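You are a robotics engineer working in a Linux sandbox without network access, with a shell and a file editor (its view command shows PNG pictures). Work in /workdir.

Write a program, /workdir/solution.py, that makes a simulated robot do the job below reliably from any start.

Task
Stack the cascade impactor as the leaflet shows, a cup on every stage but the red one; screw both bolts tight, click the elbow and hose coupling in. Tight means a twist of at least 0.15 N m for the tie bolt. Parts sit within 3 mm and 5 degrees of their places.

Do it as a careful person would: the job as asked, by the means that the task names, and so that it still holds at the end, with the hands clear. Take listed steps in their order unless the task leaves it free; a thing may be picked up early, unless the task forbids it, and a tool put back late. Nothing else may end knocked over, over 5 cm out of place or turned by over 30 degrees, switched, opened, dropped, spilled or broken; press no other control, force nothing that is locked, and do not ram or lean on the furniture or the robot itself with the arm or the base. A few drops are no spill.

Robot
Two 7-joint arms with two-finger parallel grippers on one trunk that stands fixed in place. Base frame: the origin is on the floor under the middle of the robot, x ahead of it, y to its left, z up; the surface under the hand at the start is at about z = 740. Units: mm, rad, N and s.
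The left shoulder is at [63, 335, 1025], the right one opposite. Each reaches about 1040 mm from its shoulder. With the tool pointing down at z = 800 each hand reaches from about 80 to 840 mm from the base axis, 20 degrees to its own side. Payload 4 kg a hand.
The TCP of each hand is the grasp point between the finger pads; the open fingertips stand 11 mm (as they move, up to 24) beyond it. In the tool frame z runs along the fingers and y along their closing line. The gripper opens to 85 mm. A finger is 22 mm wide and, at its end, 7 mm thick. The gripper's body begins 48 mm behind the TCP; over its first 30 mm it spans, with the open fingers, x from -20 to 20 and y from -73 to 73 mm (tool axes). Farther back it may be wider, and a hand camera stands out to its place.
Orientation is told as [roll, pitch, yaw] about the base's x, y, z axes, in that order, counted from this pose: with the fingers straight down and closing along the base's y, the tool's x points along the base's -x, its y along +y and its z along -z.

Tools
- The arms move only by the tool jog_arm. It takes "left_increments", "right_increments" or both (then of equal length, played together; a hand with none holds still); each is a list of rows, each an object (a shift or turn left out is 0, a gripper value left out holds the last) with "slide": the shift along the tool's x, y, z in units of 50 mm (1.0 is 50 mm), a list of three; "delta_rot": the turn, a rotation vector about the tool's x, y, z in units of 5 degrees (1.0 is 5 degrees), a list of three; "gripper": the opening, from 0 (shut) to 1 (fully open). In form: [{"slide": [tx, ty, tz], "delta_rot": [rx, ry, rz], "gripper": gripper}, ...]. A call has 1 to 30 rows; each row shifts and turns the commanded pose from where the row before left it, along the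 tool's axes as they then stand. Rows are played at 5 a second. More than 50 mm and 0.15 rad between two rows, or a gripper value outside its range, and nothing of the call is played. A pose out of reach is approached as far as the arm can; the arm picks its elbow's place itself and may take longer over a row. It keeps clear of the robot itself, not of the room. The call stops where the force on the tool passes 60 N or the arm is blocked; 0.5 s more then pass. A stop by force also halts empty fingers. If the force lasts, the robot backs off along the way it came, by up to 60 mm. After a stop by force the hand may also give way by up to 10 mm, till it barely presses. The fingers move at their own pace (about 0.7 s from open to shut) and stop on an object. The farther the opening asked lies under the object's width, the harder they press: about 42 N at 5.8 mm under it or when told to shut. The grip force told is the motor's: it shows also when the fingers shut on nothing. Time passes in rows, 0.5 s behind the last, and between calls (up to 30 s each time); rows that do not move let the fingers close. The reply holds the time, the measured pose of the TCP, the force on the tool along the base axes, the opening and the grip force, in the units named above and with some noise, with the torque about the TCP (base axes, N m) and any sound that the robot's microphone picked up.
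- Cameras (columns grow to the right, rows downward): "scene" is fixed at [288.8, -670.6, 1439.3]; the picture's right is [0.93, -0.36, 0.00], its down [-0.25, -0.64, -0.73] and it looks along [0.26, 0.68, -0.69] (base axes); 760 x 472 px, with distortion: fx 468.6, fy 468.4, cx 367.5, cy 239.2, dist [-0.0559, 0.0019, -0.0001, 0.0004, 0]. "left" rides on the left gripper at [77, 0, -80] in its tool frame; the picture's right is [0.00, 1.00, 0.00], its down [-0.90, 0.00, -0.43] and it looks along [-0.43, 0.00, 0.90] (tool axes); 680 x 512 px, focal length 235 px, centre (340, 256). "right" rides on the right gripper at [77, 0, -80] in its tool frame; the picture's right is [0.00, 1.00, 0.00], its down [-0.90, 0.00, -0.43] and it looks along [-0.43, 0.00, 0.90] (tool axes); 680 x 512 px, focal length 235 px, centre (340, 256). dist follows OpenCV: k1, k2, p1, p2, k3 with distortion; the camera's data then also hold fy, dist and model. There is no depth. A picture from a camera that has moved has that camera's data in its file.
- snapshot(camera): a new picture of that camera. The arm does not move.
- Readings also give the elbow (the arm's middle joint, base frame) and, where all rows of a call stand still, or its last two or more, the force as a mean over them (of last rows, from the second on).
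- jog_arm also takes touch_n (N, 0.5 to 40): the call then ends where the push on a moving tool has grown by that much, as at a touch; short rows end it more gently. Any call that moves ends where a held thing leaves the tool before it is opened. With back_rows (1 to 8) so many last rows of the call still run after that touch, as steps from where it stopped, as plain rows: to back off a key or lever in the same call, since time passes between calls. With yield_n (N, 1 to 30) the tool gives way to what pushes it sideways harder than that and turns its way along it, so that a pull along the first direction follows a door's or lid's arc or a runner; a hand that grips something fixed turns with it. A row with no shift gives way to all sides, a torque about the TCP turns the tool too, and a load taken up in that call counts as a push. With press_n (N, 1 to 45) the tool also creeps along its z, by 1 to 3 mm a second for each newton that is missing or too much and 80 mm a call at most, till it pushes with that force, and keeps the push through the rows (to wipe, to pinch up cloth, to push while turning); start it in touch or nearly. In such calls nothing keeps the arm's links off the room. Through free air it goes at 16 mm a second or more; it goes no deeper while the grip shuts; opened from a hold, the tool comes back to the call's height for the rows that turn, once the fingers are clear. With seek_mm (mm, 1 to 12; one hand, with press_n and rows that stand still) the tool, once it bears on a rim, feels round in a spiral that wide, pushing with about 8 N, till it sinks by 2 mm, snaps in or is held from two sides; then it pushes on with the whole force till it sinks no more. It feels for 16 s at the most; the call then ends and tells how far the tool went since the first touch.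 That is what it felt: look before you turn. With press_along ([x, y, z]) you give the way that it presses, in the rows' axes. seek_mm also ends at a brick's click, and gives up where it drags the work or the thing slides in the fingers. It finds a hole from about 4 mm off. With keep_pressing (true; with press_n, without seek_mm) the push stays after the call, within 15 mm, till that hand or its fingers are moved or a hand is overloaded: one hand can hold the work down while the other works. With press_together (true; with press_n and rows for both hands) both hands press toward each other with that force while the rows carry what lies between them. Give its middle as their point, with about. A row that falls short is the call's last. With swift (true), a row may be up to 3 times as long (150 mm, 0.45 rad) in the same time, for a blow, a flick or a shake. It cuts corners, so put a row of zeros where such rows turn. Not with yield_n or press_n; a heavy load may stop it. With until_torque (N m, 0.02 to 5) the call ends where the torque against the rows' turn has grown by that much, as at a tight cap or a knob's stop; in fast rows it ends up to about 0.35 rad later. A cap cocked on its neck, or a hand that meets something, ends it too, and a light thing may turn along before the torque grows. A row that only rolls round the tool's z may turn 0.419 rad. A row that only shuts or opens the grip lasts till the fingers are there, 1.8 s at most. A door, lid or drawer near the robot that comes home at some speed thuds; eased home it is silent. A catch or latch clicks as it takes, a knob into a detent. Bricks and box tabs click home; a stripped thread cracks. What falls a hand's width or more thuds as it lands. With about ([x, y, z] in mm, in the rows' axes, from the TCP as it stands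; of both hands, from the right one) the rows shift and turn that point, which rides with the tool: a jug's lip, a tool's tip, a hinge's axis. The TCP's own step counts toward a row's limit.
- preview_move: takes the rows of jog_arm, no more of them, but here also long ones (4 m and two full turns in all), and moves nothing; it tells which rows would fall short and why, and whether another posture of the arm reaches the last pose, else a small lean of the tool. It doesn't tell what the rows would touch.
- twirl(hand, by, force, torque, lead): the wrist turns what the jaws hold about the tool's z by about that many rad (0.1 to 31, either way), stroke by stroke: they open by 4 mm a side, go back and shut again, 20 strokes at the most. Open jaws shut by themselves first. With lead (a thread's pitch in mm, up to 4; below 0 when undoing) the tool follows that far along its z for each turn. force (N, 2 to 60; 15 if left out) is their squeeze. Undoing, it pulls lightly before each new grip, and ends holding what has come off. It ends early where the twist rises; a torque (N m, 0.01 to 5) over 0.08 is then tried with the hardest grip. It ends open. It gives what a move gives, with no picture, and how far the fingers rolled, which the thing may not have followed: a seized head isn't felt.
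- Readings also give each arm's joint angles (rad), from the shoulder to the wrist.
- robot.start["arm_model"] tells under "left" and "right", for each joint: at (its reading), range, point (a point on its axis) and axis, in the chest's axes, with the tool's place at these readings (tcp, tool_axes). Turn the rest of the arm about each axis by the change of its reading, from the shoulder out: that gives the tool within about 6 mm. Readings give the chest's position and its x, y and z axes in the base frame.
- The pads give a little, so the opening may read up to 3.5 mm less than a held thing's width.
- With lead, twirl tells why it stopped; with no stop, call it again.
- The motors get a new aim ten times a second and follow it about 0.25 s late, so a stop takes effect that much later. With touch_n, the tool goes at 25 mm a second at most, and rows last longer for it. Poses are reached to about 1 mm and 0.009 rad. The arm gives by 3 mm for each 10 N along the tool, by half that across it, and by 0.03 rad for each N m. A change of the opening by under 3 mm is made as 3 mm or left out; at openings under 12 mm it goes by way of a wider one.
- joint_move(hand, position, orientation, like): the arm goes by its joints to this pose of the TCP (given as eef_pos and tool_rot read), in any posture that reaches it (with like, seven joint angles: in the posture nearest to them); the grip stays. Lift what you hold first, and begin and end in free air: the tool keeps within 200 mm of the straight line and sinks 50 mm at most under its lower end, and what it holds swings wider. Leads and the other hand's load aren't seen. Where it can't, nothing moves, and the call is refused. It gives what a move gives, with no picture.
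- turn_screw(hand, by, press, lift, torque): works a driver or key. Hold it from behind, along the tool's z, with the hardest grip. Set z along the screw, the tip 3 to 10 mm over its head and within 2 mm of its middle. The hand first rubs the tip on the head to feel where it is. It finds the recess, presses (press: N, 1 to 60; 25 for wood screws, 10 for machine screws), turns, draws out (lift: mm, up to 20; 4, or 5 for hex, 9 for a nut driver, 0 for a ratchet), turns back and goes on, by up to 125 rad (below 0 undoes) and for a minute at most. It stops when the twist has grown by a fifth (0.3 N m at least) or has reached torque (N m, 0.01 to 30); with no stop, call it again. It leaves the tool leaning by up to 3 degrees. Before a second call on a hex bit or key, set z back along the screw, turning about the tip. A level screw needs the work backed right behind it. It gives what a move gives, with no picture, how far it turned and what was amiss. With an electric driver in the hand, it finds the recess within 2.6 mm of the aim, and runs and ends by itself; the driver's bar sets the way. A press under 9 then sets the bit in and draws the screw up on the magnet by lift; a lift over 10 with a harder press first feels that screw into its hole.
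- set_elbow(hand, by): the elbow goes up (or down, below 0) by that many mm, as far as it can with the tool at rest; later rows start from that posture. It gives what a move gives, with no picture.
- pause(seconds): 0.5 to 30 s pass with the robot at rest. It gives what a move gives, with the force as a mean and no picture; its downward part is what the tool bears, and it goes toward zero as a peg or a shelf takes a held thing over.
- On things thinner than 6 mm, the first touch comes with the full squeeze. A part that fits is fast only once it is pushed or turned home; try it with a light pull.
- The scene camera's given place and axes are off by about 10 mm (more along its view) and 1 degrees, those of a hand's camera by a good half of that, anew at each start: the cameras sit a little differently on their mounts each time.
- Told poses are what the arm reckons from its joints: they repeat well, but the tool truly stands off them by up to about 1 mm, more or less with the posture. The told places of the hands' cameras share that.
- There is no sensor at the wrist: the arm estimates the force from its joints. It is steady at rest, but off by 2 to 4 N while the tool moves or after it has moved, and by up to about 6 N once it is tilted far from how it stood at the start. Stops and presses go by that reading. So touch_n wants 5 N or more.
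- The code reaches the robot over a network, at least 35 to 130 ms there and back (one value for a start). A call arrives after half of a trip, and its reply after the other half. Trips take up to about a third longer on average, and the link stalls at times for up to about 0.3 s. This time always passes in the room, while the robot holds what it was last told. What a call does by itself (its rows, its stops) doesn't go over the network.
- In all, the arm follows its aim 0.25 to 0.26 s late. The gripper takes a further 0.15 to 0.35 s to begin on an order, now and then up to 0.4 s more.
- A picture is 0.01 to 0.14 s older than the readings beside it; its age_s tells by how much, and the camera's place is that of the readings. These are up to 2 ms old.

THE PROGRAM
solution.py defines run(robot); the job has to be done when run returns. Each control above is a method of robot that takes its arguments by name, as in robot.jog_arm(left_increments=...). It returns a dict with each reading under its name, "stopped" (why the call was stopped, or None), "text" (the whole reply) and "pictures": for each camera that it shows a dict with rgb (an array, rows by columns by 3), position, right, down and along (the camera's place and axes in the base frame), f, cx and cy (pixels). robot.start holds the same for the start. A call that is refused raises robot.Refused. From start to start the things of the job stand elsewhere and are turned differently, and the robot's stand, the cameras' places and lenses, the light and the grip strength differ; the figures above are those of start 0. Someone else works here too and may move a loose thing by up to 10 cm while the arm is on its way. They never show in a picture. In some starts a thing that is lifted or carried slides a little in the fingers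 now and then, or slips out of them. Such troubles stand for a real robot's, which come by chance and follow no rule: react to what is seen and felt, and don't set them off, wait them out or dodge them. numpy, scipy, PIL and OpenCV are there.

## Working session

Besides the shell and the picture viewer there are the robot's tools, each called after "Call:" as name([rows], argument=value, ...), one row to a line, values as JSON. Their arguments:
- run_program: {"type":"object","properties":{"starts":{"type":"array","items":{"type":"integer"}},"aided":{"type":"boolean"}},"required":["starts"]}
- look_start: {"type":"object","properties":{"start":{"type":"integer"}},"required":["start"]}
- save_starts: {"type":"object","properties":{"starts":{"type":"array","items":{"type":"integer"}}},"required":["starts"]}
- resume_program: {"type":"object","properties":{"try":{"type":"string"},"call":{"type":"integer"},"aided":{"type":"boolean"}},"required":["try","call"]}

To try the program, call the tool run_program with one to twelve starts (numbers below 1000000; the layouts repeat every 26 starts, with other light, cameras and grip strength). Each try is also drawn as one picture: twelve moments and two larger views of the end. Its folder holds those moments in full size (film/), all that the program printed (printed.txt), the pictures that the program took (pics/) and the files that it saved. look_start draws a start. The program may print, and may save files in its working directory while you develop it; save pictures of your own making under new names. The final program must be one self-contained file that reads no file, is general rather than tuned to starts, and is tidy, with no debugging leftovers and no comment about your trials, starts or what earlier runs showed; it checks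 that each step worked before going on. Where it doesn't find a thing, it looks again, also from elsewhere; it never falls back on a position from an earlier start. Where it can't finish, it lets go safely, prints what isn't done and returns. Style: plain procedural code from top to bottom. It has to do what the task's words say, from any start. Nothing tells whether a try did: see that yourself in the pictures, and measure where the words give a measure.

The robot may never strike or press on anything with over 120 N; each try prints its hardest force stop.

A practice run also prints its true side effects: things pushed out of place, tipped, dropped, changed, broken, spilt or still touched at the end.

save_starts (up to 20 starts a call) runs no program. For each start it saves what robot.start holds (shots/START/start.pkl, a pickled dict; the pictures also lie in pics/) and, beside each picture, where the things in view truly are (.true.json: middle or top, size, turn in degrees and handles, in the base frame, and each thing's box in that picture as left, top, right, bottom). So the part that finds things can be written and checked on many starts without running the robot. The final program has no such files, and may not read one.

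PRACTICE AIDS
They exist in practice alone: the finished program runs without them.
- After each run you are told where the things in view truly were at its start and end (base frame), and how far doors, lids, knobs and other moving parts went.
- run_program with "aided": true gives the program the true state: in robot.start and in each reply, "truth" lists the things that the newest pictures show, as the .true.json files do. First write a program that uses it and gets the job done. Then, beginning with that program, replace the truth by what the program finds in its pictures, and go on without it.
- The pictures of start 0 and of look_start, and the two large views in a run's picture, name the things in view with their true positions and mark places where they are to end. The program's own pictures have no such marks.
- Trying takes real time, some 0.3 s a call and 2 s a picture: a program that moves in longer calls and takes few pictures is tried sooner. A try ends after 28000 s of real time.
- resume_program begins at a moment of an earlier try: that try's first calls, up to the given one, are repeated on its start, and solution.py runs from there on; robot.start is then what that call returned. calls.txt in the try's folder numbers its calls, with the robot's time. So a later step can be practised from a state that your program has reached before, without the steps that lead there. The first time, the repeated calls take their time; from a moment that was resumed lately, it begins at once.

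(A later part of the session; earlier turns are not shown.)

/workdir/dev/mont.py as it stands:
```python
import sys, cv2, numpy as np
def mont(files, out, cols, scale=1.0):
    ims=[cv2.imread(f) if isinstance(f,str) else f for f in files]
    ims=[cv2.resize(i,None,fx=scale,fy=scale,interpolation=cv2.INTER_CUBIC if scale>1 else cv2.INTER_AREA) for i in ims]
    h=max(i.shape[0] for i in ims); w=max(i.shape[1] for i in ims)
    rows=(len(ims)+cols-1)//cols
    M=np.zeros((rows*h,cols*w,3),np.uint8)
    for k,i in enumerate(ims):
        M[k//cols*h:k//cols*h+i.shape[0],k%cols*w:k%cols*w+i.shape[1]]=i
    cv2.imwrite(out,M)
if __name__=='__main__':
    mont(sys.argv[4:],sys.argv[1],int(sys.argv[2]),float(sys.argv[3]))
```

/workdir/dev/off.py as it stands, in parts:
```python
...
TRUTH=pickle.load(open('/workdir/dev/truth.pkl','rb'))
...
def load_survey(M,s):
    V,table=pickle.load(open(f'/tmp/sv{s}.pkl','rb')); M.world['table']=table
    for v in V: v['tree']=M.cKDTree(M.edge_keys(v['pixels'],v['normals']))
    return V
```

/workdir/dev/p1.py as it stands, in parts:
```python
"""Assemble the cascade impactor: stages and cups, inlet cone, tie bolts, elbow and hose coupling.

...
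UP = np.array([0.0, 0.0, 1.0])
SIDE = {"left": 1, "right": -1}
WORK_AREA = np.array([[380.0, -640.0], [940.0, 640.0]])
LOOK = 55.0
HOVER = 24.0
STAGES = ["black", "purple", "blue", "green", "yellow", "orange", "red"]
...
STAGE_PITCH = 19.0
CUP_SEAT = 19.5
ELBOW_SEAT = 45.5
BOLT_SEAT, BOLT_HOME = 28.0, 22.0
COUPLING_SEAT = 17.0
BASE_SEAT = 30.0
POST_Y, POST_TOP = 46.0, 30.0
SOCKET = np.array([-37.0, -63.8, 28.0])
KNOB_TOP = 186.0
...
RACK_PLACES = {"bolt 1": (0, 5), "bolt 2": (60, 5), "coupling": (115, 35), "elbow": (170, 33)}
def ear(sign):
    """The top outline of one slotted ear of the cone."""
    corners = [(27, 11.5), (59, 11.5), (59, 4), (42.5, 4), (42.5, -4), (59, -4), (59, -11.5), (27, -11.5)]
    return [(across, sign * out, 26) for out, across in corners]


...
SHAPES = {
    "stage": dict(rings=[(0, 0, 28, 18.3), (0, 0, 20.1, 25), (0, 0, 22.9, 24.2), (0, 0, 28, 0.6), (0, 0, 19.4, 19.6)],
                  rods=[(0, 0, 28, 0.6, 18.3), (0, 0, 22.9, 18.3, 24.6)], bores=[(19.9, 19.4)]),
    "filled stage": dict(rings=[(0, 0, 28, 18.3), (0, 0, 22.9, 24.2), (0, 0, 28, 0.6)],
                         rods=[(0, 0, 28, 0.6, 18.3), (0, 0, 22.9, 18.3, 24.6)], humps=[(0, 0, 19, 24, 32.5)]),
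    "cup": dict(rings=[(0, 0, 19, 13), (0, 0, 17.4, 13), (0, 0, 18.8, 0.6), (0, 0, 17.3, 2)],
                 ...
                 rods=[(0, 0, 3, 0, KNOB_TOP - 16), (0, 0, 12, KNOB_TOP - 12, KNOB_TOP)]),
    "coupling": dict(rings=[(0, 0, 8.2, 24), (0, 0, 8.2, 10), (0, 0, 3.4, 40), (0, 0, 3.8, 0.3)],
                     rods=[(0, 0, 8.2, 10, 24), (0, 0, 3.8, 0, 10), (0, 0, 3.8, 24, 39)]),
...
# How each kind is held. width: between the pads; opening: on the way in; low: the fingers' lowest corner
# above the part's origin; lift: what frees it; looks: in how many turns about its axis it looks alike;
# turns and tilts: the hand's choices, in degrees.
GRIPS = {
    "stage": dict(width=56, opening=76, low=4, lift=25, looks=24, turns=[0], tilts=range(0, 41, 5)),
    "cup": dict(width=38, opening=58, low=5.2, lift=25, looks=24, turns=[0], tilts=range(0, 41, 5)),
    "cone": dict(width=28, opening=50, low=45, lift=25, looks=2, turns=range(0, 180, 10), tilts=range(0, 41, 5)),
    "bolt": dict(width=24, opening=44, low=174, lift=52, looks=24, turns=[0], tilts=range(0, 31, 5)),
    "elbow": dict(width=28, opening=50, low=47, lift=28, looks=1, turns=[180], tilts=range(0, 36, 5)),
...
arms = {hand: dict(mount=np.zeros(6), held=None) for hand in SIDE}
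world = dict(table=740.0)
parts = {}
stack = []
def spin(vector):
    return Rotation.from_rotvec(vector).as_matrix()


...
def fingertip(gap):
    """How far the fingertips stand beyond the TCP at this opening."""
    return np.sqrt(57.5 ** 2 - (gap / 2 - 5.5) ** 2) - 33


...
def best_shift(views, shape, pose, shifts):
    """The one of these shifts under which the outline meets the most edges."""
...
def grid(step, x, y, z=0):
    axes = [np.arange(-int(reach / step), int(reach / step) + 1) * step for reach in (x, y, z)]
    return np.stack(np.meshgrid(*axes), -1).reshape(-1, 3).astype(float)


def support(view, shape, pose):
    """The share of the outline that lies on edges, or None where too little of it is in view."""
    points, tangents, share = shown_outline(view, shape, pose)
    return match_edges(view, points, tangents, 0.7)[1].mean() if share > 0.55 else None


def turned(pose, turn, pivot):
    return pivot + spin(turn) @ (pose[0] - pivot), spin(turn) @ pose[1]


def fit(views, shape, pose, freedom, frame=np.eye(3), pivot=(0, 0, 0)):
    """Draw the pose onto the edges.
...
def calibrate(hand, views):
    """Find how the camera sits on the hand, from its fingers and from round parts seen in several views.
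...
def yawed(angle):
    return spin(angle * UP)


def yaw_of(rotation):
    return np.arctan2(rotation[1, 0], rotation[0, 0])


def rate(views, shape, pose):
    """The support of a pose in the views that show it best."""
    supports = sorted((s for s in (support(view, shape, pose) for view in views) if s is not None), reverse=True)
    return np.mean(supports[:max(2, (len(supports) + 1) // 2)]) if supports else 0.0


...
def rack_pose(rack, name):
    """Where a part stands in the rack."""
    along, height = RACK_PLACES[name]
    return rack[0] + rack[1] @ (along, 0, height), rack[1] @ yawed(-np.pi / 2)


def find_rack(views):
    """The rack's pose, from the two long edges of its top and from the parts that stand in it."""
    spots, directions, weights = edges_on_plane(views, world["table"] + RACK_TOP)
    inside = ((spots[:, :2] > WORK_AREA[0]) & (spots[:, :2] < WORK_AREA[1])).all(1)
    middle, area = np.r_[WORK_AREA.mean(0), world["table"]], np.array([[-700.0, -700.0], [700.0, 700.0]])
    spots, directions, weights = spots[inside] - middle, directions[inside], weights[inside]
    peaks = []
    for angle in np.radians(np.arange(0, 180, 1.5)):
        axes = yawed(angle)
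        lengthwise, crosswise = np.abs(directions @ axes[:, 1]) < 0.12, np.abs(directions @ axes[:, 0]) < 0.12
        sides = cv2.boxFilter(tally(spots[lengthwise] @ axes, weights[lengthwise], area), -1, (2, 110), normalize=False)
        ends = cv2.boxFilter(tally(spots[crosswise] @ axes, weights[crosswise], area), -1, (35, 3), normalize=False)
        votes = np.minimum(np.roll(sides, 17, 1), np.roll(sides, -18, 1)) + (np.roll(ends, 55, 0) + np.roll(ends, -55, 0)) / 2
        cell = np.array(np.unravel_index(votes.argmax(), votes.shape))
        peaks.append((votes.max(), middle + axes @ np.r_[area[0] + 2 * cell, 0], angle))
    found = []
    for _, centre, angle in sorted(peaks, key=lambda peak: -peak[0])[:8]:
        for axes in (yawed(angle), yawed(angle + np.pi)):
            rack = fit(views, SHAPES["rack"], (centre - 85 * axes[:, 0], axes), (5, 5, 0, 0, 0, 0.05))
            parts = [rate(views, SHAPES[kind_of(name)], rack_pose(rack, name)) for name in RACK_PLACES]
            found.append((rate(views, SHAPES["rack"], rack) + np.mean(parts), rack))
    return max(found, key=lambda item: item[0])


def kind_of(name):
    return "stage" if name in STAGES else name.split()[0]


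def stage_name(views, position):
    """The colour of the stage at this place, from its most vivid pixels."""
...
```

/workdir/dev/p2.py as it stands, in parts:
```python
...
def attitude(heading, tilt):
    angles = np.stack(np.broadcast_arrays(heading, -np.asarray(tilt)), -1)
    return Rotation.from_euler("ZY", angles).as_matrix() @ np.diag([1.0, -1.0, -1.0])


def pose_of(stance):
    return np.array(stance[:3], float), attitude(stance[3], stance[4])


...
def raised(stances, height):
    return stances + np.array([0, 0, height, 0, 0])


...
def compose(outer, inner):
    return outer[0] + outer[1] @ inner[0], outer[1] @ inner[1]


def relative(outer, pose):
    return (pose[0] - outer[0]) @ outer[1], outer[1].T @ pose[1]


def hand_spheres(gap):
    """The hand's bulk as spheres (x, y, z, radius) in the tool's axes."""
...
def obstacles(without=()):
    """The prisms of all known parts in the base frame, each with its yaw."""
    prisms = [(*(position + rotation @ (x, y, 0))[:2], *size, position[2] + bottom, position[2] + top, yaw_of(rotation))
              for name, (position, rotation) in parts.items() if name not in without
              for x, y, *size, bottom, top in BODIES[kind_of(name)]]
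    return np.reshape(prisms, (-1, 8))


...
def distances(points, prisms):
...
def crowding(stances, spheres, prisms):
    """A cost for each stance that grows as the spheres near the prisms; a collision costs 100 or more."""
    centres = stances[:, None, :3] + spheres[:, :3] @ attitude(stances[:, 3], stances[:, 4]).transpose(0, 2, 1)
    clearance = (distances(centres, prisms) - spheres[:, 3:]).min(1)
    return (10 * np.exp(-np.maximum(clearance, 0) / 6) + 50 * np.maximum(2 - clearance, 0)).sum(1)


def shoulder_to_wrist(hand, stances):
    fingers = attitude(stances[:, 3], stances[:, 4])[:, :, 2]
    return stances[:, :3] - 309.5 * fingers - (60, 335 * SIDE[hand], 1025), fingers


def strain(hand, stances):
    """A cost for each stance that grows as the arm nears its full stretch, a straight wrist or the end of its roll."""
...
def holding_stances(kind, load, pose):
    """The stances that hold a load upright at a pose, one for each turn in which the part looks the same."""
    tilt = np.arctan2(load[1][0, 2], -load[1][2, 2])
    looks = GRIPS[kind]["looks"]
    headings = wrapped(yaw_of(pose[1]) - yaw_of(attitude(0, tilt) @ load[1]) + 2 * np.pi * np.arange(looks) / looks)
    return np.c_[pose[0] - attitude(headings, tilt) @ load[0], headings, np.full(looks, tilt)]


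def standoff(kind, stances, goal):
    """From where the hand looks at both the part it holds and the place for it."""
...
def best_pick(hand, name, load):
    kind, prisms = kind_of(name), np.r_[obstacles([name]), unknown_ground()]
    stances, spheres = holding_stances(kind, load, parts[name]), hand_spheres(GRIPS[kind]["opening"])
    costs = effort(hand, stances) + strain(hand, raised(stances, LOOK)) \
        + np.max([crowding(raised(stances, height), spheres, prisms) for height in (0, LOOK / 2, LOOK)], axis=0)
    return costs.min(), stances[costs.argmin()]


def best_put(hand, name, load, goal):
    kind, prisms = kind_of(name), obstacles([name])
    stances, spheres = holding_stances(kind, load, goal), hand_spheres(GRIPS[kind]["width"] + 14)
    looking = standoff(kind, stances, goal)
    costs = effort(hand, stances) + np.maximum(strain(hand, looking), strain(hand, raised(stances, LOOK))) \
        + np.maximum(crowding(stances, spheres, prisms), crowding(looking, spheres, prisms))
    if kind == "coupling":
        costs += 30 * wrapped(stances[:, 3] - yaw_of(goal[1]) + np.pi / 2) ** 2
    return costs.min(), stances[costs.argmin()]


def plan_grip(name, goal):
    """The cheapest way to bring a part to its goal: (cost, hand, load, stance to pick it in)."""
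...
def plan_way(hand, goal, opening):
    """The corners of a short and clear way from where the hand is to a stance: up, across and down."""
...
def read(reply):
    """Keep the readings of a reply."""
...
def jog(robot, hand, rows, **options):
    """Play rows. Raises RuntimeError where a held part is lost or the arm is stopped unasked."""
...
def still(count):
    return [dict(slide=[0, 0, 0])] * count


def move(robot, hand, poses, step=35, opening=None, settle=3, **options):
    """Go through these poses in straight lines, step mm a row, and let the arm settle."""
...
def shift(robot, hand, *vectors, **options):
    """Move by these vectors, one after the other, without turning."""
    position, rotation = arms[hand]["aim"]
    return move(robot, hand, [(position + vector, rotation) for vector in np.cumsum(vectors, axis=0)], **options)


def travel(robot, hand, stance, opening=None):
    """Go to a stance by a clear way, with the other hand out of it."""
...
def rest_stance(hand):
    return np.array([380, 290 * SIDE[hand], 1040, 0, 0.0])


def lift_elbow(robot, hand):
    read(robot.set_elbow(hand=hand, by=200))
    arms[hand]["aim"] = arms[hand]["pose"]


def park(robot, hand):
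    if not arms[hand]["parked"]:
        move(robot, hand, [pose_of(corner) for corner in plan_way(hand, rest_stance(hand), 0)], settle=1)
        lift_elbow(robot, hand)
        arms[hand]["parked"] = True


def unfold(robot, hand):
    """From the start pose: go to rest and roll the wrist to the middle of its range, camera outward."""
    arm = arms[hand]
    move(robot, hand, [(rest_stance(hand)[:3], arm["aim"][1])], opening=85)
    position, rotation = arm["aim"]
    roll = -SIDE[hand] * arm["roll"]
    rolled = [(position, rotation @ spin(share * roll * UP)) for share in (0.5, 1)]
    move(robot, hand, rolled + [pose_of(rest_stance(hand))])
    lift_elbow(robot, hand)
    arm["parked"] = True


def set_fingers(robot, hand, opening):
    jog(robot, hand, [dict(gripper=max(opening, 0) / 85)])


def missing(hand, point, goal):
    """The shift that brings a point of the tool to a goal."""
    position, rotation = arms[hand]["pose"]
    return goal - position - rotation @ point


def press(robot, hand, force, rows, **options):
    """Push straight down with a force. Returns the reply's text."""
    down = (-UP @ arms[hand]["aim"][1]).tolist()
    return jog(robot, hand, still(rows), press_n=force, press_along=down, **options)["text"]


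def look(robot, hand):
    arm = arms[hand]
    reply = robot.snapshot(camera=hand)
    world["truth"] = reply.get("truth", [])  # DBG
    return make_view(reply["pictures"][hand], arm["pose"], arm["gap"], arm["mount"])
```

```bash
cd /workdir; python - <<'E'
s=open('dev/p1.py').read()
for k,e in (("stage",6),("cup",5.5),("cone",6),("bolt",2),("elbow",12.5),("coupling",11)):
    import re
    s=re.sub(r'("%s": dict\(width=[^\n]*?lift=\d+,)'%k, r'\1 entry=%s,'%e, s)
s=s.replace("# above the part's origin; lift: what frees it; looks: in how many turns about its axis it looks alike;\n# turns and tilts: the hand's choices, in degrees.",
"# above the part's origin; lift: what frees it; entry: how deep it goes into its place; looks: in how many\n# turns about its axis it looks alike; turns and tilts: the hand's choices, in degrees.")
s=s.replace('''    "coupling": dict(rings''','''    "knob": dict(rings=[(0, 0, 12, KNOB_TOP), (0, 0, 12, KNOB_TOP - 12)], rods=[(0, 0, 12, KNOB_TOP - 12, KNOB_TOP)]),
    "coupling": dict(rings''',1)
s=s.replace('world = dict(table=740.0)','world = dict(table=740.0, bounds=WORK_AREA)')
s=s.replace('HUES = ','CUPS = [f"cup {number}" for number in range(1, 7)]\nHUES = ',1)
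s=s.replace("for name in RACK_PLACES]\n            found.append((rate(views, SHAPES[\"rack\"], rack) + np.mean(parts), rack))",
"for name in RACK_PLACES\n                       if name not in stack]\n            found.append((rate(views, SHAPES[\"rack\"], rack) + np.mean(ratings), rack))").replace("            parts = [rate(views","            ratings = [rate(views")
open('dev/p1.py','w').write(s)
s=open('dev/p2.py').read()
s=s.replace('''        + np.maximum(crowding(stances, spheres, prisms), crowding(looking, spheres, prisms))
''','''        + np.max([crowding(each, spheres, prisms) for each in (stances, looking, raised(stances, LOOK))], axis=0)
''')
s=s[:s.index('def unfold')]+'''def centre_wrist(robot, hand):
    """Roll the wrist to the middle of its range, where the camera points away from the shoulder."""
    position, rotation = arms[hand]["aim"]
    roll = -SIDE[hand] * arms[hand]["roll"]
    move(robot, hand, [(position, rotation @ spin(share * roll * UP)) for share in (0.5, 1)], settle=1)


def unfold(robot, hand):
    arms[hand].update(aim=arms[hand]["pose"], parked=True)
    move(robot, hand, [(rest_stance(hand)[:3], arms[hand]["aim"][1])], opening=85)
    centre_wrist(robot, hand)
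    move(robot, hand, [pose_of(rest_stance(hand))])
    lift_elbow(robot, hand)


'''+s[s.index('def set_fingers'):]
open('dev/p2.py','w').write(s)
E
cat > dev/p3.py <<'E'


# ---------------------------------------------------------------- keeping track of the parts

def survey(robot, hand):
    """Four pictures of this hand's half of the table."""
    views = []
    for x, y, opening in ((480, 300, 85), (630, 300, 36), (630, 90, 85), (480, 90, 36)):
        stances = np.array([(x, y * SIDE[hand], world["table"] + z, 0, 0.26) for z in range(245, 370, 20)])
        costs = stances[:, 2] / 50 + strain(hand, stances) + crowding(stances, hand_spheres(85), obstacles())
        travel(robot, hand, stances[costs.argmin()], opening)
        views.append(look(robot, hand))
    return views


def take_stock(views, names):
    """Look for these parts all over the table. Returns the names of those that were not seen."""
    kinds, table, found = {kind_of(name) for name in names}, world["table"], {}
    for kind, count in (("base", 8), ("cone", 8), ("stage", 20)):
        for rating, pose in candidates(views, kind, table, count) if kind in kinds else []:
            if rating > 0.38:
                found.setdefault(stage_name(views, pose[0]) if kind == "stage" else kind, pose)
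    if any(name in RACK_PLACES for name in names):
        rating, rack = find_rack(views)
        if rating > 0.6:
            parts["rack"] = rack
            parts.update({name: rack_pose(rack, name) for name in RACK_PLACES if name not in stack})
            found.update({name: parts[name] for name in RACK_PLACES})
    parts.update({name: found[name] for name in names if name in found})
    unseen = [name for name in names if name not in found]
    for rating, pose in candidates(views, "cup", table, 30) if "cup" in kinds else []:
        wanted = [name for name in unseen if name in CUPS]
        if wanted and rating > 0.38 and distances(pose[0] + 6 * UP, obstacles(wanted)).min(initial=99) > 12:
            parts[wanted[0]] = pose
            unseen.remove(wanted[0])
    return unseen


def search(robot, names, views):
    """Find these parts in the views at hand, else by looking round. Raises RuntimeError where that fails."""
    unseen = take_stock(views, names)
    first = "left" if names[0] in parts and parts[names[0]][0][1] > 0 else "right"
    views = []
    for hand in sorted(SIDE, key=lambda hand: hand != first):
        if unseen:
            views += survey(robot, hand)
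            unseen = take_stock(views, unseen)
    if unseen:
        raise RuntimeError(f"cannot find: {', '.join(unseen)}")
    spots = np.array([position[:2] for position, _ in parts.values()] + list(world.get("extremes", [])))
    world["extremes"] = world["bounds"] = np.array([spots.min(0), spots.max(0)])


def standing_shape(name):
    """The shape of a part as it shows where it stands, less what has been put on it."""
    kind = kind_of(name)
    if kind == "base" and stack:
        top = max(parts[each][0][2] for each in stack if each in STAGES) - world["table"] + 25
        return dict(SHAPES[kind], humps=SHAPES[kind]["humps"] + [(0, 0, 28, BASE_SEAT - 1, top)])
    if name in STAGES and name in stack and name != stack[-1]:
        return SHAPES["filled stage"]
    return SHAPES["knob" if kind == "bolt" else kind]


def sight(view, name, height_error=0.0):
    """Correct a part's pose from a view that should show it. False if it is not there."""
    shape = standing_shape(name)
    pose = best_shift([view], shape, parts[name], grid(1.5, 6, 6, 2 * height_error))
    pose = fit([view], shape, pose, (3, 3, height_error, 0, 0, 0.05 if "lines" in shape else 0))
    rating = rate([view], shape, pose)
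    print(f"    sight {name} r={rating:.2f} moved {(pose[0] - parts[name][0]).round(1)} yaw {np.degrees(yaw_of(pose[1] @ parts[name][1].T)):.1f}", true_error(name, pose))  # DBG
    if rating < (0.2 if name == "base" else 0.3):
        return False
    if name in STAGES and stage_name([view], pose[0]) != name:
        print("    colour", stage_name([view], pose[0]))  # DBG
        if name not in stack:
            return False
    parts[name] = pose
    return True


def sight_load(view, hand):
    """Correct how the held part sits in the fingers, in case it has slid or swung."""
    arm = arms[hand]
    kind, tool = kind_of(arm["held"]), arm["pose"]
    shape, pivot = SHAPES[kind], (GRIPS[kind]["low"] + 5) * UP
    expected = compose(tool, arm["load"])
    swings = np.radians(np.arange(-12, 12.5, 1.0 if kind == "bolt" else 4.0))
    guesses = [turned(expected, swing * tool[1][:, 1], expected[0] + expected[1] @ pivot) for swing in swings]
    guesses = [best_shift([view], shape, guess, grid(1.5, 6, 0, 9) @ tool[1].T) for guess in guesses]
    guesses = sorted(guesses, key=lambda guess: -support(view, shape, guess, 0))[:3]
    axes = np.c_[np.cross(tool[1][:, 1], UP), tool[1][:, 1], UP]
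    freedom = (1.0, 0.3, 0.15, 0.01 if kind == "bolt" else 0, 0.01 if kind == "bolt" else 0.004, 0.05 if "lines" in shape else 0)
    steady = fit([view], shape, expected, freedom, axes, pivot)
    slid = max((fit([view], shape, guess, (3, 0.3, 3, freedom[3], 0.1, freedom[5]), axes, pivot) for guess in guesses),
               key=lambda pose: support(view, shape, pose, 0))
    pose = slid if support(view, shape, slid, 0) > 1.2 * support(view, shape, steady, 0) else steady
    for tag, each in (("steady", steady), ("slid", slid)): print(f"    load {tag}{'*' if each is pose else ''} r={support(view, shape, each, 0):.2f} {((each[0] - expected[0]) @ axes).round(1)} {np.degrees(Rotation.from_matrix(each[1] @ expected[1].T).as_rotvec() @ axes).round(1)}", true_error(arm["held"], each))  # DBG
    if support(view, shape, pose, 0) > 0.25:
        arm["load"] = relative(tool, pose)


def true_error(name, pose):  # DBG
    kind = kind_of(name)  # DBG
    centre = pose[0] + pose[1][:, 2] * dict(stage=12.5, cup=6.5, cone=29, bolt=93, elbow=35, coupling=20, base=18)[kind]  # DBG
    near = [t for t in world["truth"] if kind in t["name"] and np.linalg.norm(t["centre"] - centre) < 18]  # DBG
    near.sort(key=lambda t: np.linalg.norm(t["centre"] - centre))  # DBG
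    return f"| true err {(centre - near[0]['centre']).round(1)} tilt {near[0]['tilt']} yaw {near[0]['yaw']}" if near else ""  # DBG
  # DBG
  # DBG
def footing(name):
    """The part that this one goes onto."""
    kind = kind_of(name)
    if kind in ("bolt", "coupling") or not stack:
        return "base"
    return "cone" if kind == "elbow" else [each for each in stack if each in STAGES][-1]


def place_for(name):
    """The pose that a part is to end in."""
    kind, base, below = kind_of(name), parts["base"], parts[footing(name)][0]
    if kind == "bolt":
        return compose(base, (np.array([0, POST_Y if name == "bolt 1" else -POST_Y, BOLT_SEAT]), np.eye(3)))
    if kind == "coupling":
        return compose(base, (np.r_[SOCKET[:2], COUPLING_SEAT], np.eye(3)))
    if kind == "elbow":
        return below + ELBOW_SEAT * UP, base[1] @ yawed(np.pi)
    return below + UP * (CUP_SEAT if kind == "cup" else STAGE_PITCH if stack else BASE_SEAT), base[1]


# ---------------------------------------------------------------- handling

def lower_onto(robot, hand, point, goal, entry, beyond):
    """Lower a point of the tool onto a goal, taking out what each step missed. Ends at a touch."""
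    shift(robot, hand, missing(hand, point, goal + (entry + 5) * UP), step=8)
    print("    miss", -missing(hand, point, goal + (entry + 5) * UP).round(1), end="")  # DBG
    first = missing(hand, point, goal + (entry + 2) * UP)
    reply = shift(robot, hand, first, -(entry + 2 + beyond) * UP, step=2.5, touch_n=7)
    print(" end", -missing(hand, point, goal).round(1), "touch" if reply["stopped"] else "free", arms[hand]["force"])  # DBG
    return -missing(hand, point, goal)[2]


def take(robot, name):
    """Pick a part up. Returns the hand that holds it."""
    grip = GRIPS[kind_of(name)]
    for _ in range(4):
        cost, hand, load, stance = plan_grip(name, place_for(name))
        print(f"{name} t={world['reply']['clock']} {hand} cost {cost:.1f} at {stance[:3].round()} {np.degrees(stance[3:]).round()}")  # DBG
        if cost > 150:
            raise RuntimeError(f"no hand can get at {name}")
        travel(robot, hand, raised(stance, LOOK), grip["opening"])
        view, before = look(robot, hand), parts[name]
        if not sight(view, name):
            search(robot, [name], [view])
        elif np.linalg.norm(parts[name][0] - before[0]) < 8:
            break
    else:
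        raise RuntimeError(f"{name} does not stay where it is seen")
    arm = arms[hand]
    stances = holding_stances(kind_of(name), load, parts[name])
    stance = stances[np.abs(stances[:, 3] - stance[3]).argmin()]
    move(robot, hand, [pose_of(raised(stance, 28))], step=15)
    if lower_onto(robot, hand, load[0], parts[name][0], 10, 0) > 2.5:
        raise RuntimeError(f"the fingers met something on the way down to {name}")
    set_fingers(robot, hand, grip["width"] - 7)
    print("    gap", arm["gap"], "q", np.round(world["reply"][hand + "_joint angles"], 2))  # DBG
    if abs(arm["gap"] - grip["width"]) > 2.5:
        raise RuntimeError(f"the fingers did not close on {name}")
    position, rotation = relative(arm["pose"], parts[name])
    arm.update(held=name, load=(position * (1, 0, 1), rotation))
    shift(robot, hand, grip["lift"] * UP, step=12, settle=1)
    return hand


def line_up(robot, hand, name):
    """Hold a part beside its place and look at both. Returns the stance that puts it there."""
    arm, kind = arms[hand], kind_of(name)
    for _ in range(4):
        cost, stance = best_put(hand, name, arm["load"], place_for(name))
        print(f"  put cost {cost:.1f} at {stance[:3].round()} {np.degrees(stance[3:]).round()}")  # DBG
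        travel(robot, hand, standoff(kind, stance[None], place_for(name))[0])
        view = look(robot, hand)
        sight_load(view, hand)
        if not all(sight(view, each) for each in [footing(name)] + ["cone"] * (kind == "bolt")):
            raise RuntimeError(f"the place for {name} is not where it was")
        stances = holding_stances(kind, arm["load"], place_for(name))
        better = stances[np.abs(stances[:, 3] - stance[3]).argmin()]
        if np.linalg.norm(better[:3] - stance[:3]) < 8 and np.abs(better[3:] - stance[3:]).max() < 0.06:
            return better
    raise RuntimeError(f"{name} does not keep still in the fingers")


def thread_slot(robot, hand, stance, goal):
    """Bring a hanging bolt sideways into the slot of the cone's ear."""
    centre, axes = parts["cone"]
    ear_axis = axes[:, 1] * np.sign(axes[:, 1] @ (goal[0] - centre))
    mouth = np.r_[centre[:2], goal[0][2] + HOVER] + 70 * ear_axis
    move(robot, hand, [pose_of(stance + np.r_[mouth - goal[0], 0, 0])], step=8)
    shaft = compose(arms[hand]["load"], (135 * UP, np.eye(3)))[0]
    for inward in (5, 70 - POST_Y):
        shift(robot, hand, missing(hand, shaft, mouth + 135 * UP - inward * ear_axis), step=4)
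        print("    slot miss", -missing(hand, shaft, mouth + 135 * UP - inward * ear_axis).round(1))  # DBG


def click_in(robot, hand, name, goal):
    """Push a push-fit part home and try it with a light pull."""
    arm, heard = arms[hand], ""
    for force, options in ((24, {}), (36, {}), (36, dict(seek_mm=4))):
        heard += press(robot, hand, force, 15, **options)
        print("    press", force, -missing(hand, arm["load"][0], goal).round(1), arm["force"])  # DBG
        if "snap" in heard and -missing(hand, arm["load"][0], goal)[2] < 2.5:
            break
    press(robot, hand, 1, 12)
    arm["aim"], seated = arm["pose"], arm["pose"][0][2]
    rise = (4.5 * UP @ arm["aim"][1] / 50 / 3).tolist()
    jog(robot, hand, [dict(slide=rise)] * 3 + still(3))
    fast = arm["pose"][0][2] - seated < 2
    print("    pull", round(arm["pose"][0][2] - seated, 1), arm["force"])  # DBG
    jog(robot, hand, [dict(slide=[-value for value in rise])] * 3 + still(2))
    return fast


def let_go(robot, hand):
    """Open the fingers and rise clear."""
    arm = arms[hand]
    arm["held"] = None
    set_fingers(robot, hand, min(arm["gap"] + 14, 85))
    shift(robot, hand, LOOK * UP, step=15)


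def put(robot, hand, name):
    """Set the held part into its place and check that it sits there."""
    arm, kind = arms[hand], kind_of(name)
    stance = line_up(robot, hand, name)
    goal = place_for(name)
    if kind == "bolt":
        thread_slot(robot, hand, stance, goal)
    else:
        move(robot, hand, [pose_of(raised(stance, HOVER))], step=20)
    height = lower_onto(robot, hand, arm["load"][0], goal[0], GRIPS[kind]["entry"], 3)
    if kind in ("elbow", "coupling"):
        seated = height < GRIPS[kind]["entry"] + 3 and click_in(robot, hand, name, goal[0])
    else:
        seated = height < 2.8
    if not seated:
        shift(robot, hand, missing(hand, arm["load"][0], goal[0] + HOVER * UP) * UP, step=8)
        raise RuntimeError(f"{name} did not go into its place")
    let_go(robot, hand)
    parts[name] = goal
    if not sight(look(robot, hand), name, 2.0):
        raise RuntimeError(f"{name} is not seen in its place")
    offset, twist = relative(goal, parts[name])
    if np.abs(offset).max() > 2.8 or abs(yaw_of(twist)) > (0.03 if kind == "cone" else 0.08):
        raise RuntimeError(f"{name} does not sit in its place")
    parts[name] = (np.r_[parts[name][0][:2], goal[0][2]], parts[name][1])


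def install(robot, name):
    """Bring a part to its place, trying again where something goes wrong."""
    for _ in range(6):
        try:
            holders = [hand for hand in SIDE if arms[hand]["held"] == name]
            put(robot, holders[0] if holders else take(robot, name), name)
            stack.append(name)
            return
        except RuntimeError as trouble:
            print(f"{trouble}; trying again")
            for hand, arm in arms.items():
                if not arm["parked"] and not arm["held"] and arm["pose"][0][2] < world["table"] + 260:
                    let_go(robot, hand)
    raise RuntimeError(f"{name} could not be put in its place")


def next_cup():
    """The farthest loose cup that can be had well, as the stack will grow in front of it."""
    loose = sorted((name for name in CUPS if name not in stack), key=lambda name: -parts[name][0][0])
    return min(loose, key=lambda name: plan_grip(name, place_for(name))[0] // 15)


def twirl_stance(name):
    """The hand and its stance for turning a bolt's knob, leaning as little as the reach allows."""
    choices = []
    for hand in SIDE:
        middle = parts[name][0] + (KNOB_TOP - 3.5) * UP
        heading = np.arctan2(middle[1] - 335 * SIDE[hand], middle[0] - 60)
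        for tilt in np.radians(np.arange(0, 16, 0.5)):
            stance = np.r_[middle - attitude(heading, tilt)[:, 2] * (fingertip(24) - 3.5), heading, tilt]
            length = np.linalg.norm(shoulder_to_wrist(hand, stance[None])[0])
            choices.append((tilt + max(length - 726, 0), length, hand, stance))
    return min(choices, key=lambda choice: choice[:2])[2:]


def tighten(robot, name):
    """Screw a bolt down until it resists, and check that it went down."""
    hand, stance = twirl_stance(name)
    print(f"tighten {name} t={world['reply']['clock']} {hand} {stance[:3].round()} {np.degrees(stance[3:]).round(1)}")  # DBG
    above = raised(stance, 30)
    above[4] += 0.1
    travel(robot, hand, above, 40)
    if not sight(look(robot, hand), name):
        raise RuntimeError(f"the knob of {name} is not where it was")
    stance = twirl_stance(name)[1]
    move(robot, hand, [pose_of(raised(stance, 13))], step=8)
    lower_onto(robot, hand, np.zeros(3), stance[:3], 3, 0)
    tight = False
    for _ in range(7):
        reply = read(robot.twirl(hand=hand, by=31, force=15, lead=1.0, torque=0.3))
        print("    twirl", reply["fingers rolled"], reply["strokes"], reply["stopped"], (arms[hand]["pose"][0] - stance[:3]).round(1), reply[hand + "_moment"], np.round(reply[hand + "_joint angles"], 2))  # DBG
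        tight = "torque" in (reply["stopped"] or "") and abs(reply["fingers rolled"]) < 0.3
        if tight:
            break
    arms[hand]["aim"] = arms[hand]["pose"]
    shift(robot, hand, 20 * UP, step=8)
    centre_wrist(robot, hand)
    move(robot, hand, [pose_of(above)])
    parts[name] = (np.r_[parts[name][0][:2], world["table"] + BOLT_HOME], parts[name][1])
    if not (tight and sight(look(robot, hand), name, 3.0) and parts[name][0][2] < world["table"] + BOLT_HOME + 3):
        raise RuntimeError(f"{name} did not get tight")


def put_back(robot, hand):
    """Set a held part down where it was taken from."""
    arm = arms[hand]
    name = arm["held"]
    stance = best_pick(hand, name, arm["load"])[1]
    travel(robot, hand, raised(stance, GRIPS[kind_of(name)]["lift"]))
    lower_onto(robot, hand, arm["load"][0], parts[name][0], GRIPS[kind_of(name)]["lift"] - 10, 3)
    let_go(robot, hand)


# ---------------------------------------------------------------- the job

def get_ready(robot):
    """Bring the arms to rest, find how the cameras sit and where everything is."""
    read(robot.start)
    for hand in SIDE:
        unfold(robot, hand)
    views, tables = [], []
    for hand in SIDE:
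        own, table = calibrate(hand, survey(robot, hand))
        views += own
        tables.append(table)
    world["table"] = np.mean(tables)
    search(robot, ["base", "cone", *STAGES, *RACK_PLACES, *CUPS], views)
    print("tables", np.round(tables, 1), "base", parts["base"][0].round(1), np.degrees(yaw_of(parts["base"][1])).round(1))  # DBG


def run(robot):
    np.set_printoptions(suppress=True, legacy="1.25", linewidth=200)  # DBG
    steps = [step for stage in STAGES for step in (stage, "cup")][:-1]
    steps += ["cone", "bolt 1", "bolt 2", "tighten bolt 1", "tighten bolt 2", "elbow", "coupling"]
    try:
        get_ready(robot)
        while steps:
            if steps[0].startswith("tighten"):
                tighten(robot, steps[0].removeprefix("tighten "))
            else:
                install(robot, next_cup() if steps[0] == "cup" else steps[0])
            steps.pop(0)
    except (RuntimeError, robot.Refused) as trouble:
        print(f"Stopped: {trouble}. Not done: {', '.join(steps)}.")
    for hand in SIDE:
        try:
            if arms[hand]["held"]:
                put_back(robot, hand)
            park(robot, hand)
        except (RuntimeError, robot.Refused) as trouble:
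            print(f"The {hand} hand is not at rest: {trouble}.")
    if not steps:
        print("The impactor is assembled.")
E
python - <<'E'
s=open('/workdir/dev/p1.py').read()
s=s.replace('''def support(view, shape, pose):''','''def support(view, shape, pose, least_share=0.55):''').replace("if share > 0.55 else None","if share >= least_share else None")
open('/workdir/dev/p1.py','w').write(s)
E
cat > dev/build.sh <<'E'
#!/bin/bash
# build.sh [clean]: solution.py from the three parts; the printing goes to log.txt in dev builds
cd /workdir
if [ "$1" = clean ]; then cat dev/p1.py dev/p2.py dev/p3.py | grep -v '# DBG$' > solution.py
else cat dev/p1.py dev/p2.py dev/p3.py > solution.py; cp solution.py dev/sol.py; fi
python -m py_compile solution.py; wc -l solution.py
E
chmod +x dev/build.sh; dev/build.sh
cat > dev/t3.py <<'E'
from off import *
import sol as M
for s in map(int,sys.argv[1:]):
    M.parts.clear(); M.stack.clear(); M.world.pop('extremes',None)
    V=load_survey(M,s); t0=time.time()
    M.search(None,["base","cone",*M.STAGES,*M.RACK_PLACES,*M.CUPS],V)
    pickle.dump((dict(M.parts),dict(M.world)),open(f'/tmp/parts{s}.pkl','wb'))
    bad=[n for n in M.STAGES if not any(t['name'].startswith(n) and np.linalg.norm(M.parts[n][0][:2]-t['centre'][:2])<3 for t in TRUTH[s])]
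    bad+=[n for n in M.CUPS if not any('cup' in t['name'] and np.linalg.norm(M.parts[n][0][:2]-t['centre'][:2])<3 for t in TRUTH[s])]
    print(s,'stock',round(time.time()-t0,1),'bad',bad,M.parts['base'][0].round(),flush=True)
E
cd dev; ls /tmp/sv*.pkl | wc -l; (python t3.py 0 1 2 3 4 5 & python t3.py 6 7 8 9 10 11; wait)
```

```text
1206 solution.py
12
6 stock 23.6 bad [] [650. -71. 740.]
0 stock 24.0 bad [] [650.  30. 740.]
7 stock 23.9 bad [] [650. -21. 740.]
1 stock 26.7 bad [] [650. -71. 741.]
8 stock 22.4 bad [] [650.  31. 740.]
2 stock 23.2 bad [] [651.  30. 740.]
9 stock 25.1 bad [] [650.  30. 740.]
3 stock 24.6 bad [] [650. -19. 740.]
10 stock 25.7 bad [] [649. -20. 740.]
4 stock 27.8 bad ['cup 5', 'cup 6'] [700. -69. 740.]
11 stock 22.9 bad [] [651. -69. 740.]
5 stock 23.2 bad [] [650. -70. 740.]
```

```bash
cd /workdir/dev; wc -l p1.py p2.py p3.py; python - <<'E'
from off import *
import sol as M
P,W=pickle.load(open('/tmp/parts4.pkl','rb'))
print([(n,P[n][0].round()) for n in M.CUPS]); print([t['centre'] for t in TRUTH[4] if 'cup' in t['name']])
V=load_survey(M,4)
for k,c in (('base',8),('cone',8),('stage',20),('cup',30)):
    t0=time.time(); C=M.candidates(V,k,M.world['table'],c); print(k,round(time.time()-t0,1))
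print([(round(r,2),p[0][:2].round().tolist()) for r,p in C[:14]])
t0=time.time(); M.find_rack(V); print(time.time()-t0)
E
```

```text
  504 p1.py
  332 p2.py
  370 p3.py
 1206 total
[('cup 1', array([ 565., -465.,  740.])), ('cup 2', array([ 539., -175.,  740.])), ('cup 3', array([ 533., -242.,  740.])), ('cup 4', array([558., -68., 740.])), ('cup 5', array([ 822., -415.,  740.])), ('cup 6', array([ 725., -480.,  740.]))]
[[721.0, -479.0, 746.0], [557.0, -68.0, 746.0], [538.0, -174.0, 746.0], [819.0, -416.0, 746.0], [562.0, -464.0, 746.0], [531.0, -241.0, 746.0]]
base 9.2
cone 4.2
stage 1.8
cup 1.8
[(0.56, [565.0, -465.0]), (0.56, [539.0, -175.0]), (0.55, [533.0, -242.0]), (0.55, [558.0, -68.0]), (0.5, [822.0, -415.0]), (0.47, [725.0, -480.0]), (0.39, [568.0, 386.0]), (0.35, [553.0, 138.0]), (0.34, [849.0, -182.0]), (0.3, [599.0, 277.0]), (0.3, [814.0, 139.0]), (0.28, [702.0, 225.0]), (0.27, [665.0, 108.0]), (0.27, [708.0, 214.0])]
4.6219916343688965
```

```bash
cd /workdir/dev; cat > t4.py <<'E'
from off import *
import sol as M
def goto(h,st,op=0):
    a=M.arms[h]
    for o in M.SIDE:
        if o!=h and not M.arms[o]['parked']:
            M.plan_way(o,M.rest_stance(o),0); M.arms[o].update(aim=M.pose_of(M.rest_stance(o)),pose=M.pose_of(M.rest_stance(o)),parked=True)
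    w=M.plan_way(h,st,op); a.update(aim=M.pose_of(st),pose=M.pose_of(st),parked=False)
    if op: a['gap']=op
    return w
def at(h,st): M.arms[h].update(aim=M.pose_of(st),pose=M.pose_of(st))
def sim(P,W,tag):
    M.parts.clear(); M.stack.clear(); M.parts.update(P); M.world.update(W); t0=time.time(); out=[]
    for h in M.SIDE: M.arms[h].update(aim=M.pose_of(M.rest_stance(h)),pose=M.pose_of(M.rest_stance(h)),parked=True,gap=85,held=None)
    steps=[x for st in M.STAGES for x in (st,'cup')][:-1]+['cone','bolt 1','bolt 2','elbow','coupling']
    for n in steps:
        if n=='cup': n=M.next_cup()
        k=M.kind_of(n); g=M.GRIPS[k]; goal=M.place_for(n)
        c,h,load,st=M.plan_grip(n,goal)
        goto(h,M.raised(st,M.LOOK),g['opening']); at(h,M.raised(st,g['lift'])); M.arms[h].update(held=n,load=load,gap=g['width'])
        c2,st2=M.best_put(h,n,load,goal)
        w=goto(h,M.standoff(k,st2[None],goal)[0]); at(h,M.raised(st2,M.LOOK)); M.arms[h].update(held=None,gap=g['width']+14)
        M.parts[n]=goal; M.stack.append(n)
        if c>14 or k not in('stage','cup'): out.append(f"{n}:{h[0]} {c:.0f}({c2:.0f}) h{np.degrees(st[3]):.0f}>{np.degrees(st2[3]):.0f} t{np.degrees(st[4]):.0f}")
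        if k=='bolt': hh,s3=M.twirl_stance(n); out[-1]+=f' tw {hh[0]}{np.degrees(s3[4]):.1f}'
    print(tag,round(time.time()-t0),'; '.join(out),flush=True)
if __name__=='__main__':
    for s in map(int,sys.argv[1:]): sim(*pickle.load(open(f'/tmp/parts{s}.pkl','rb')),s)
E
export OMP_NUM_THREADS=1 OPENBLAS_NUM_THREADS=1; (python t4.py 0 1 2 3 4 5 >/tmp/a.txt 2>&1 & python t4.py 6 7 8 9 10 11 >/tmp/b.txt 2>&1; wait); cat /tmp/a.txt /tmp/b.txt | cut -c1-420
```

```text
    way cost 19150 [[649.48, 29.91, 925.87, -0.53, 0.09], [686.85, -39.45, 925.87, -0.79, 0.26], [469.67, -363.36, 825.67, -1.05, 0.44], [469.67, -363.36, 825.67, -1.05, 0.44]]
    way cost 23309 [[469.67, -363.36, 835.67, -1.05, 0.44], [653.27, -30.37, 920.17, -0.66, 0.44], [582.32, 48.06, 920.17, -0.27, 0.44], [582.32, 48.06, 920.17, -0.27, 0.44]]
0 17 cone:l 1(1) h-19>-30 t20; bolt 1:r 4(3) h45>75 t25 tw l0.0; bolt 2:r 3(3) h15>90 t20 tw r0.0; elbow:r 2(1) h-15>-0 t20; coupling:r 16(10) h-75>-90 t-25
    way cost 3224 [[380.0, 290.0, 1040.0, 0.0, 0.0], [599.5, 27.69, 1040.0, -0.52, 0.13], [458.99, -234.63, 826.01, -1.05, 0.26], [458.99, -234.63, 826.01, -1.05, 0.26]]
    way cost 4061 [[458.99, -234.63, 836.01, -1.05, 0.26], [614.82, -135.51, 939.51, -0.79, 0.26], [590.65, -36.39, 939.51, -0.53, 0.26], [590.65, -36.39, 939.51, -0.53, 0.26]]
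1 16 cone:r 1(0) h16>30 t15; bolt 1:r 4(3) h50>90 t20 tw r0.0; bolt 2:r 3(2) h5>90 t10 tw r0.0; elbow:r 1(0) h5>-0 t15; coupling:r 15(10) h80>-90 t-25
    way cost 18518 [[650.15, 29.99, 926.04, -0.52, 0.09], [686.55, -35.94, 926.04, -0.79, 0.26], [468.39, -356.43, 825.84, -1.05, 0.44], [468.39, -356.43, 825.84, -1.05, 0.44]]
    way cost 22518 [[468.39, -356.43, 835.84, -1.05, 0.44], [652.93, -27.01, 920.34, -0.65, 0.44], [582.91, 47.85, 920.34, -0.26, 0.44], [582.91, 47.85, 920.34, -0.26, 0.44]]
2 16 cone:l 1(1) h-50>10 t15; bolt 1:r 5(3) h56>75 t25 tw l0.0; bolt 2:r 3(3) h11>90 t20 tw r0.0; elbow:r 2(1) h-4>-0 t20; coupling:r 16(10) h101>-90 t-25
    way cost 8733 [[380.0, -290.0, 1040.0, 0.0, 0.0], [531.05, -156.57, 1040.0, 0.52, 0.04], [427.55, 231.41, 820.79, 1.05, 0.09], [427.55, 231.41, 820.16, 1.05, 0.09]]
    way cost 9081 [[427.55, 231.41, 830.16, 1.05, 0.09], [574.13, 26.04, 857.16, 0.79, 0.09], [593.42, -52.05, 857.16, 0.52, 0.09], [593.42, -52.05, 857.16, 0.52, 0.09]]
    way cost 14953 [[380.0, 290.0, 1040.0, 0.0, 0.0], [608.65, -20.34, 1040.0, -0.52, 0.17], [477.3, -330.67, 826.52, -1.05, 0.35], [477.3, -330.67, 825.84, -1.05, 0.35]]
    way cost 15444 [[477.3, -330.67, 835.84, -1.05, 0.35], [713.88, -157.61, 920.34, -0.79, 0.35], [590.47, 15.45, 920.34, -0.52, 0.35], [590.47, 15.45, 920.34, -0.52, 0.35]]
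    way cost 2065 [[648.35, -17.99, 946.45, -0.52, 0.26], [681.24, 2.26, 946.45, -0.79, 0.26], [459.58, -232.05, 825.53, -1.05, 0.26], [459.58, -232.05, 825.53, -1.05, 0.26]]
    way cost 3493 [[459.58, -232.05, 835.53, -1.05, 0.26], [705.49, -108.57, 939.03, -0.79, 0.26], [591.4, 14.91, 939.03, -0.52, 0.26], [591.4, 14.91, 939.03, -0.52, 0.26]]
3 18 cone:l 1(1) h-14>-40 t20; bolt 1:r 4(3) h48>75 t20 tw l0.0; bolt 2:r 3(2) h3>90 t15 tw r0.0; elbow:r 2(1) h3>-0 t15; coupling:r 16(10) h93>-90 t-25
4 14 cone:l 2(1) h2>-40 t25; bolt 1:r 5(4) h-29>75 t25 tw r6.0; bolt 2:r 4(3) h1>75 t20 tw r0.0; elbow:r 2(1) h16>0 t20; coupling:r 16(10) h-89>-90 t-25
    way cost 16377 [[380.0, 290.0, 1040.0, 0.0, 0.0], [605.07, -18.88, 1040.0, -0.52, 0.17], [470.13, -327.76, 826.45, -1.05, 0.35], [470.13, -327.76, 825.77, -1.05, 0.35]]
    way cost 17021 [[470.13, -327.76, 835.77, -1.05, 0.35], [710.2, -181.69, 920.27, -0.79, 0.35], [590.27, -35.63, 920.27, -0.52, 0.35], [590.27, -35.63, 920.27, -0.52, 0.35]]
    way cost 16348 [[380.0, -290.0, 1040.0, 0.0, 0.0], [610.81, 27.57, 1040.0, 0.52, 0.22], [481.63, 345.15, 821.99, 1.05, 0.44], [481.63, 345.15, 821.99, 1.05, 0.44]]
    way cost 15682 [[481.63, 345.15, 831.99, 1.05, 0.44], [721.51, 113.04, 915.99, 0.92, 0.44], [601.38, -119.07, 915.99, 0.79, 0.44], [601.38, -119.07, 915.99, 0.79, 0.44]]
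5 15 cone:l 1(1) h-4>-50 t20; bolt 1:r 4(3) h-37>90 t20 tw r0.0; bolt 2:r 3(2) h8>90 t10 tw r0.0; elbow:r 2(0) h8>-0 t15; coupling:r 16(10) h98>-90 t-25
    way cost 442 [[648.03, -72.08, 950.13, 0.52, 0.17], [473.86, 210.9, 820.8, 1.05, 0.09], [473.86, 210.9, 819.77, 1.05, 0.09]]
    way cost 627 [[473.86, 210.9, 829.77, 1.05, 0.09], [533.3, -36.41, 913.77, 0.78, 0.09], [592.74, -103.71, 913.77, 0.52, 0.09], [592.74, -103.71, 913.77, 0.52, 0.09]]
    way cost 3680 [[380.0, 290.0, 1040.0, 0.0, 0.0], [539.67, 158.24, 1040.0, -0.52, 0.13], [444.78, -228.09, 826.01, -1.05, 0.26], [444.78, -228.09, 825.13, -1.05, 0.26]]
    way cost 4252 [[444.78, -228.09, 835.13, -1.05, 0.26], [645.15, -5.13, 938.63, -0.79, 0.26], [590.96, -36.74, 938.63, -0.53, 0.26], [590.96, -36.74, 938.63, -0.53, 0.26]]
6 20 cone:l 1(1) h-33>-30 t20; bolt 1:r 4(3) h48>90 t20 tw r0.0; bolt 2:r 3(2) h3>90 t10 tw r0.0; elbow:r 1(0) h3>-0 t15; coupling:r 15(10) h78>-90 t-25
    way cost 3116 [[380.0, -290.0, 1040.0, 0.0, 0.0], [611.21, -16.81, 1040.0, 0.52, 0.09], [482.42, 256.38, 820.21, 1.05, 0.17], [482.42, 256.38, 820.21, 1.05, 0.17]]
    way cost 4041 [[482.42, 256.38, 830.21, 1.05, 0.17], [639.63, 89.11, 830.21, 1.05, 0.17], [616.84, -78.17, 830.21, 1.04, 0.17], [616.84, -78.17, 819.21, 1.04, 0.17]]
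7 15 cone:l 1(0) h-32>-30 t15; bolt 1:r 4(3) h56>75 t20 tw l0.0; bolt 2:r 3(2) h11>90 t15 tw r0.0; elbow:r 2(1) h-4>-0 t15; coupling:r 16(10) h-94>-90 t-25
8 16 cone:r 3(1) h48>-20 t25; bolt 1:r 5(3) h61>75 t25 tw l0.0; bolt 2:r 3(3) h16>90 t20 tw r0.0; elbow:r 2(1) h1>-0 t20; coupling:r 16(10) h-74>-90 t-25
    way cost 1460 [[380.0, 290.0, 1040.0, 0.0, 0.0], [634.05, 8.85, 1040.0, -0.39, 0.17], [528.1, -272.3, 826.22, -0.79, 0.35], [528.1, -272.3, 825.54, -0.79, 0.35]]
    way cost 2082 [[528.1, -272.3, 835.54, -0.79, 0.35], [559.07, -13.97, 920.04, -0.66, 0.35], [590.04, 64.36, 920.04, -0.53, 0.35], [590.04, 64.36, 920.04, -0.53, 0.35]]
    way cost 788 [[461.63, -206.84, 835.23, -1.05, 0.26], [590.98, 63.82, 938.73, -0.53, 0.26], [590.98, 63.82, 938.73, -0.53, 0.26]]
9 15 cone:l 1(0) h-70>-0 t10; bolt 1:l 3(3) h-57>-90 t20 tw l0.0; bolt 2:r 3(3) h18>90 t20 tw r0.0; elbow:r 4(1) h3>-0 t20; coupling:r 15(10) h63>-90 t-25
10 14 cone:l 1(0) h-12>-30 t15; bolt 1:r 4(3) h27>75 t20 tw l0.0; bolt 2:r 3(2) h12>90 t15 tw r0.0; elbow:r 2(1) h-33>-0 t15; coupling:r 15(10) h57>-90 t-25
    way cost 14637 [[380.0, 290.0, 1040.0, 0.0, 0.0], [616.35, -31.4, 1040.0, -0.52, 0.22], [492.71, -352.81, 826.16, -1.05, 0.44], [492.71, -352.81, 825.59, -1.05, 0.44]]
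    way cost 15158 [[492.71, -352.81, 835.59, -1.05, 0.44], [668.7, -66.17, 939.09, -0.78, 0.44], [590.14, -34.09, 939.09, -0.52, 0.44], [590.14, -34.09, 939.09, -0.52, 0.44]]
11 17 cone:l 1(1) h1>-60 t20; bolt 1:r 4(3) h49>90 t20 tw r0.0; bolt 2:r 3(2) h4>90 t10 tw r0.0; elbow:r 1(0) h4>0 t15; coupling:r 15(10) h-56>-90 t-25
```

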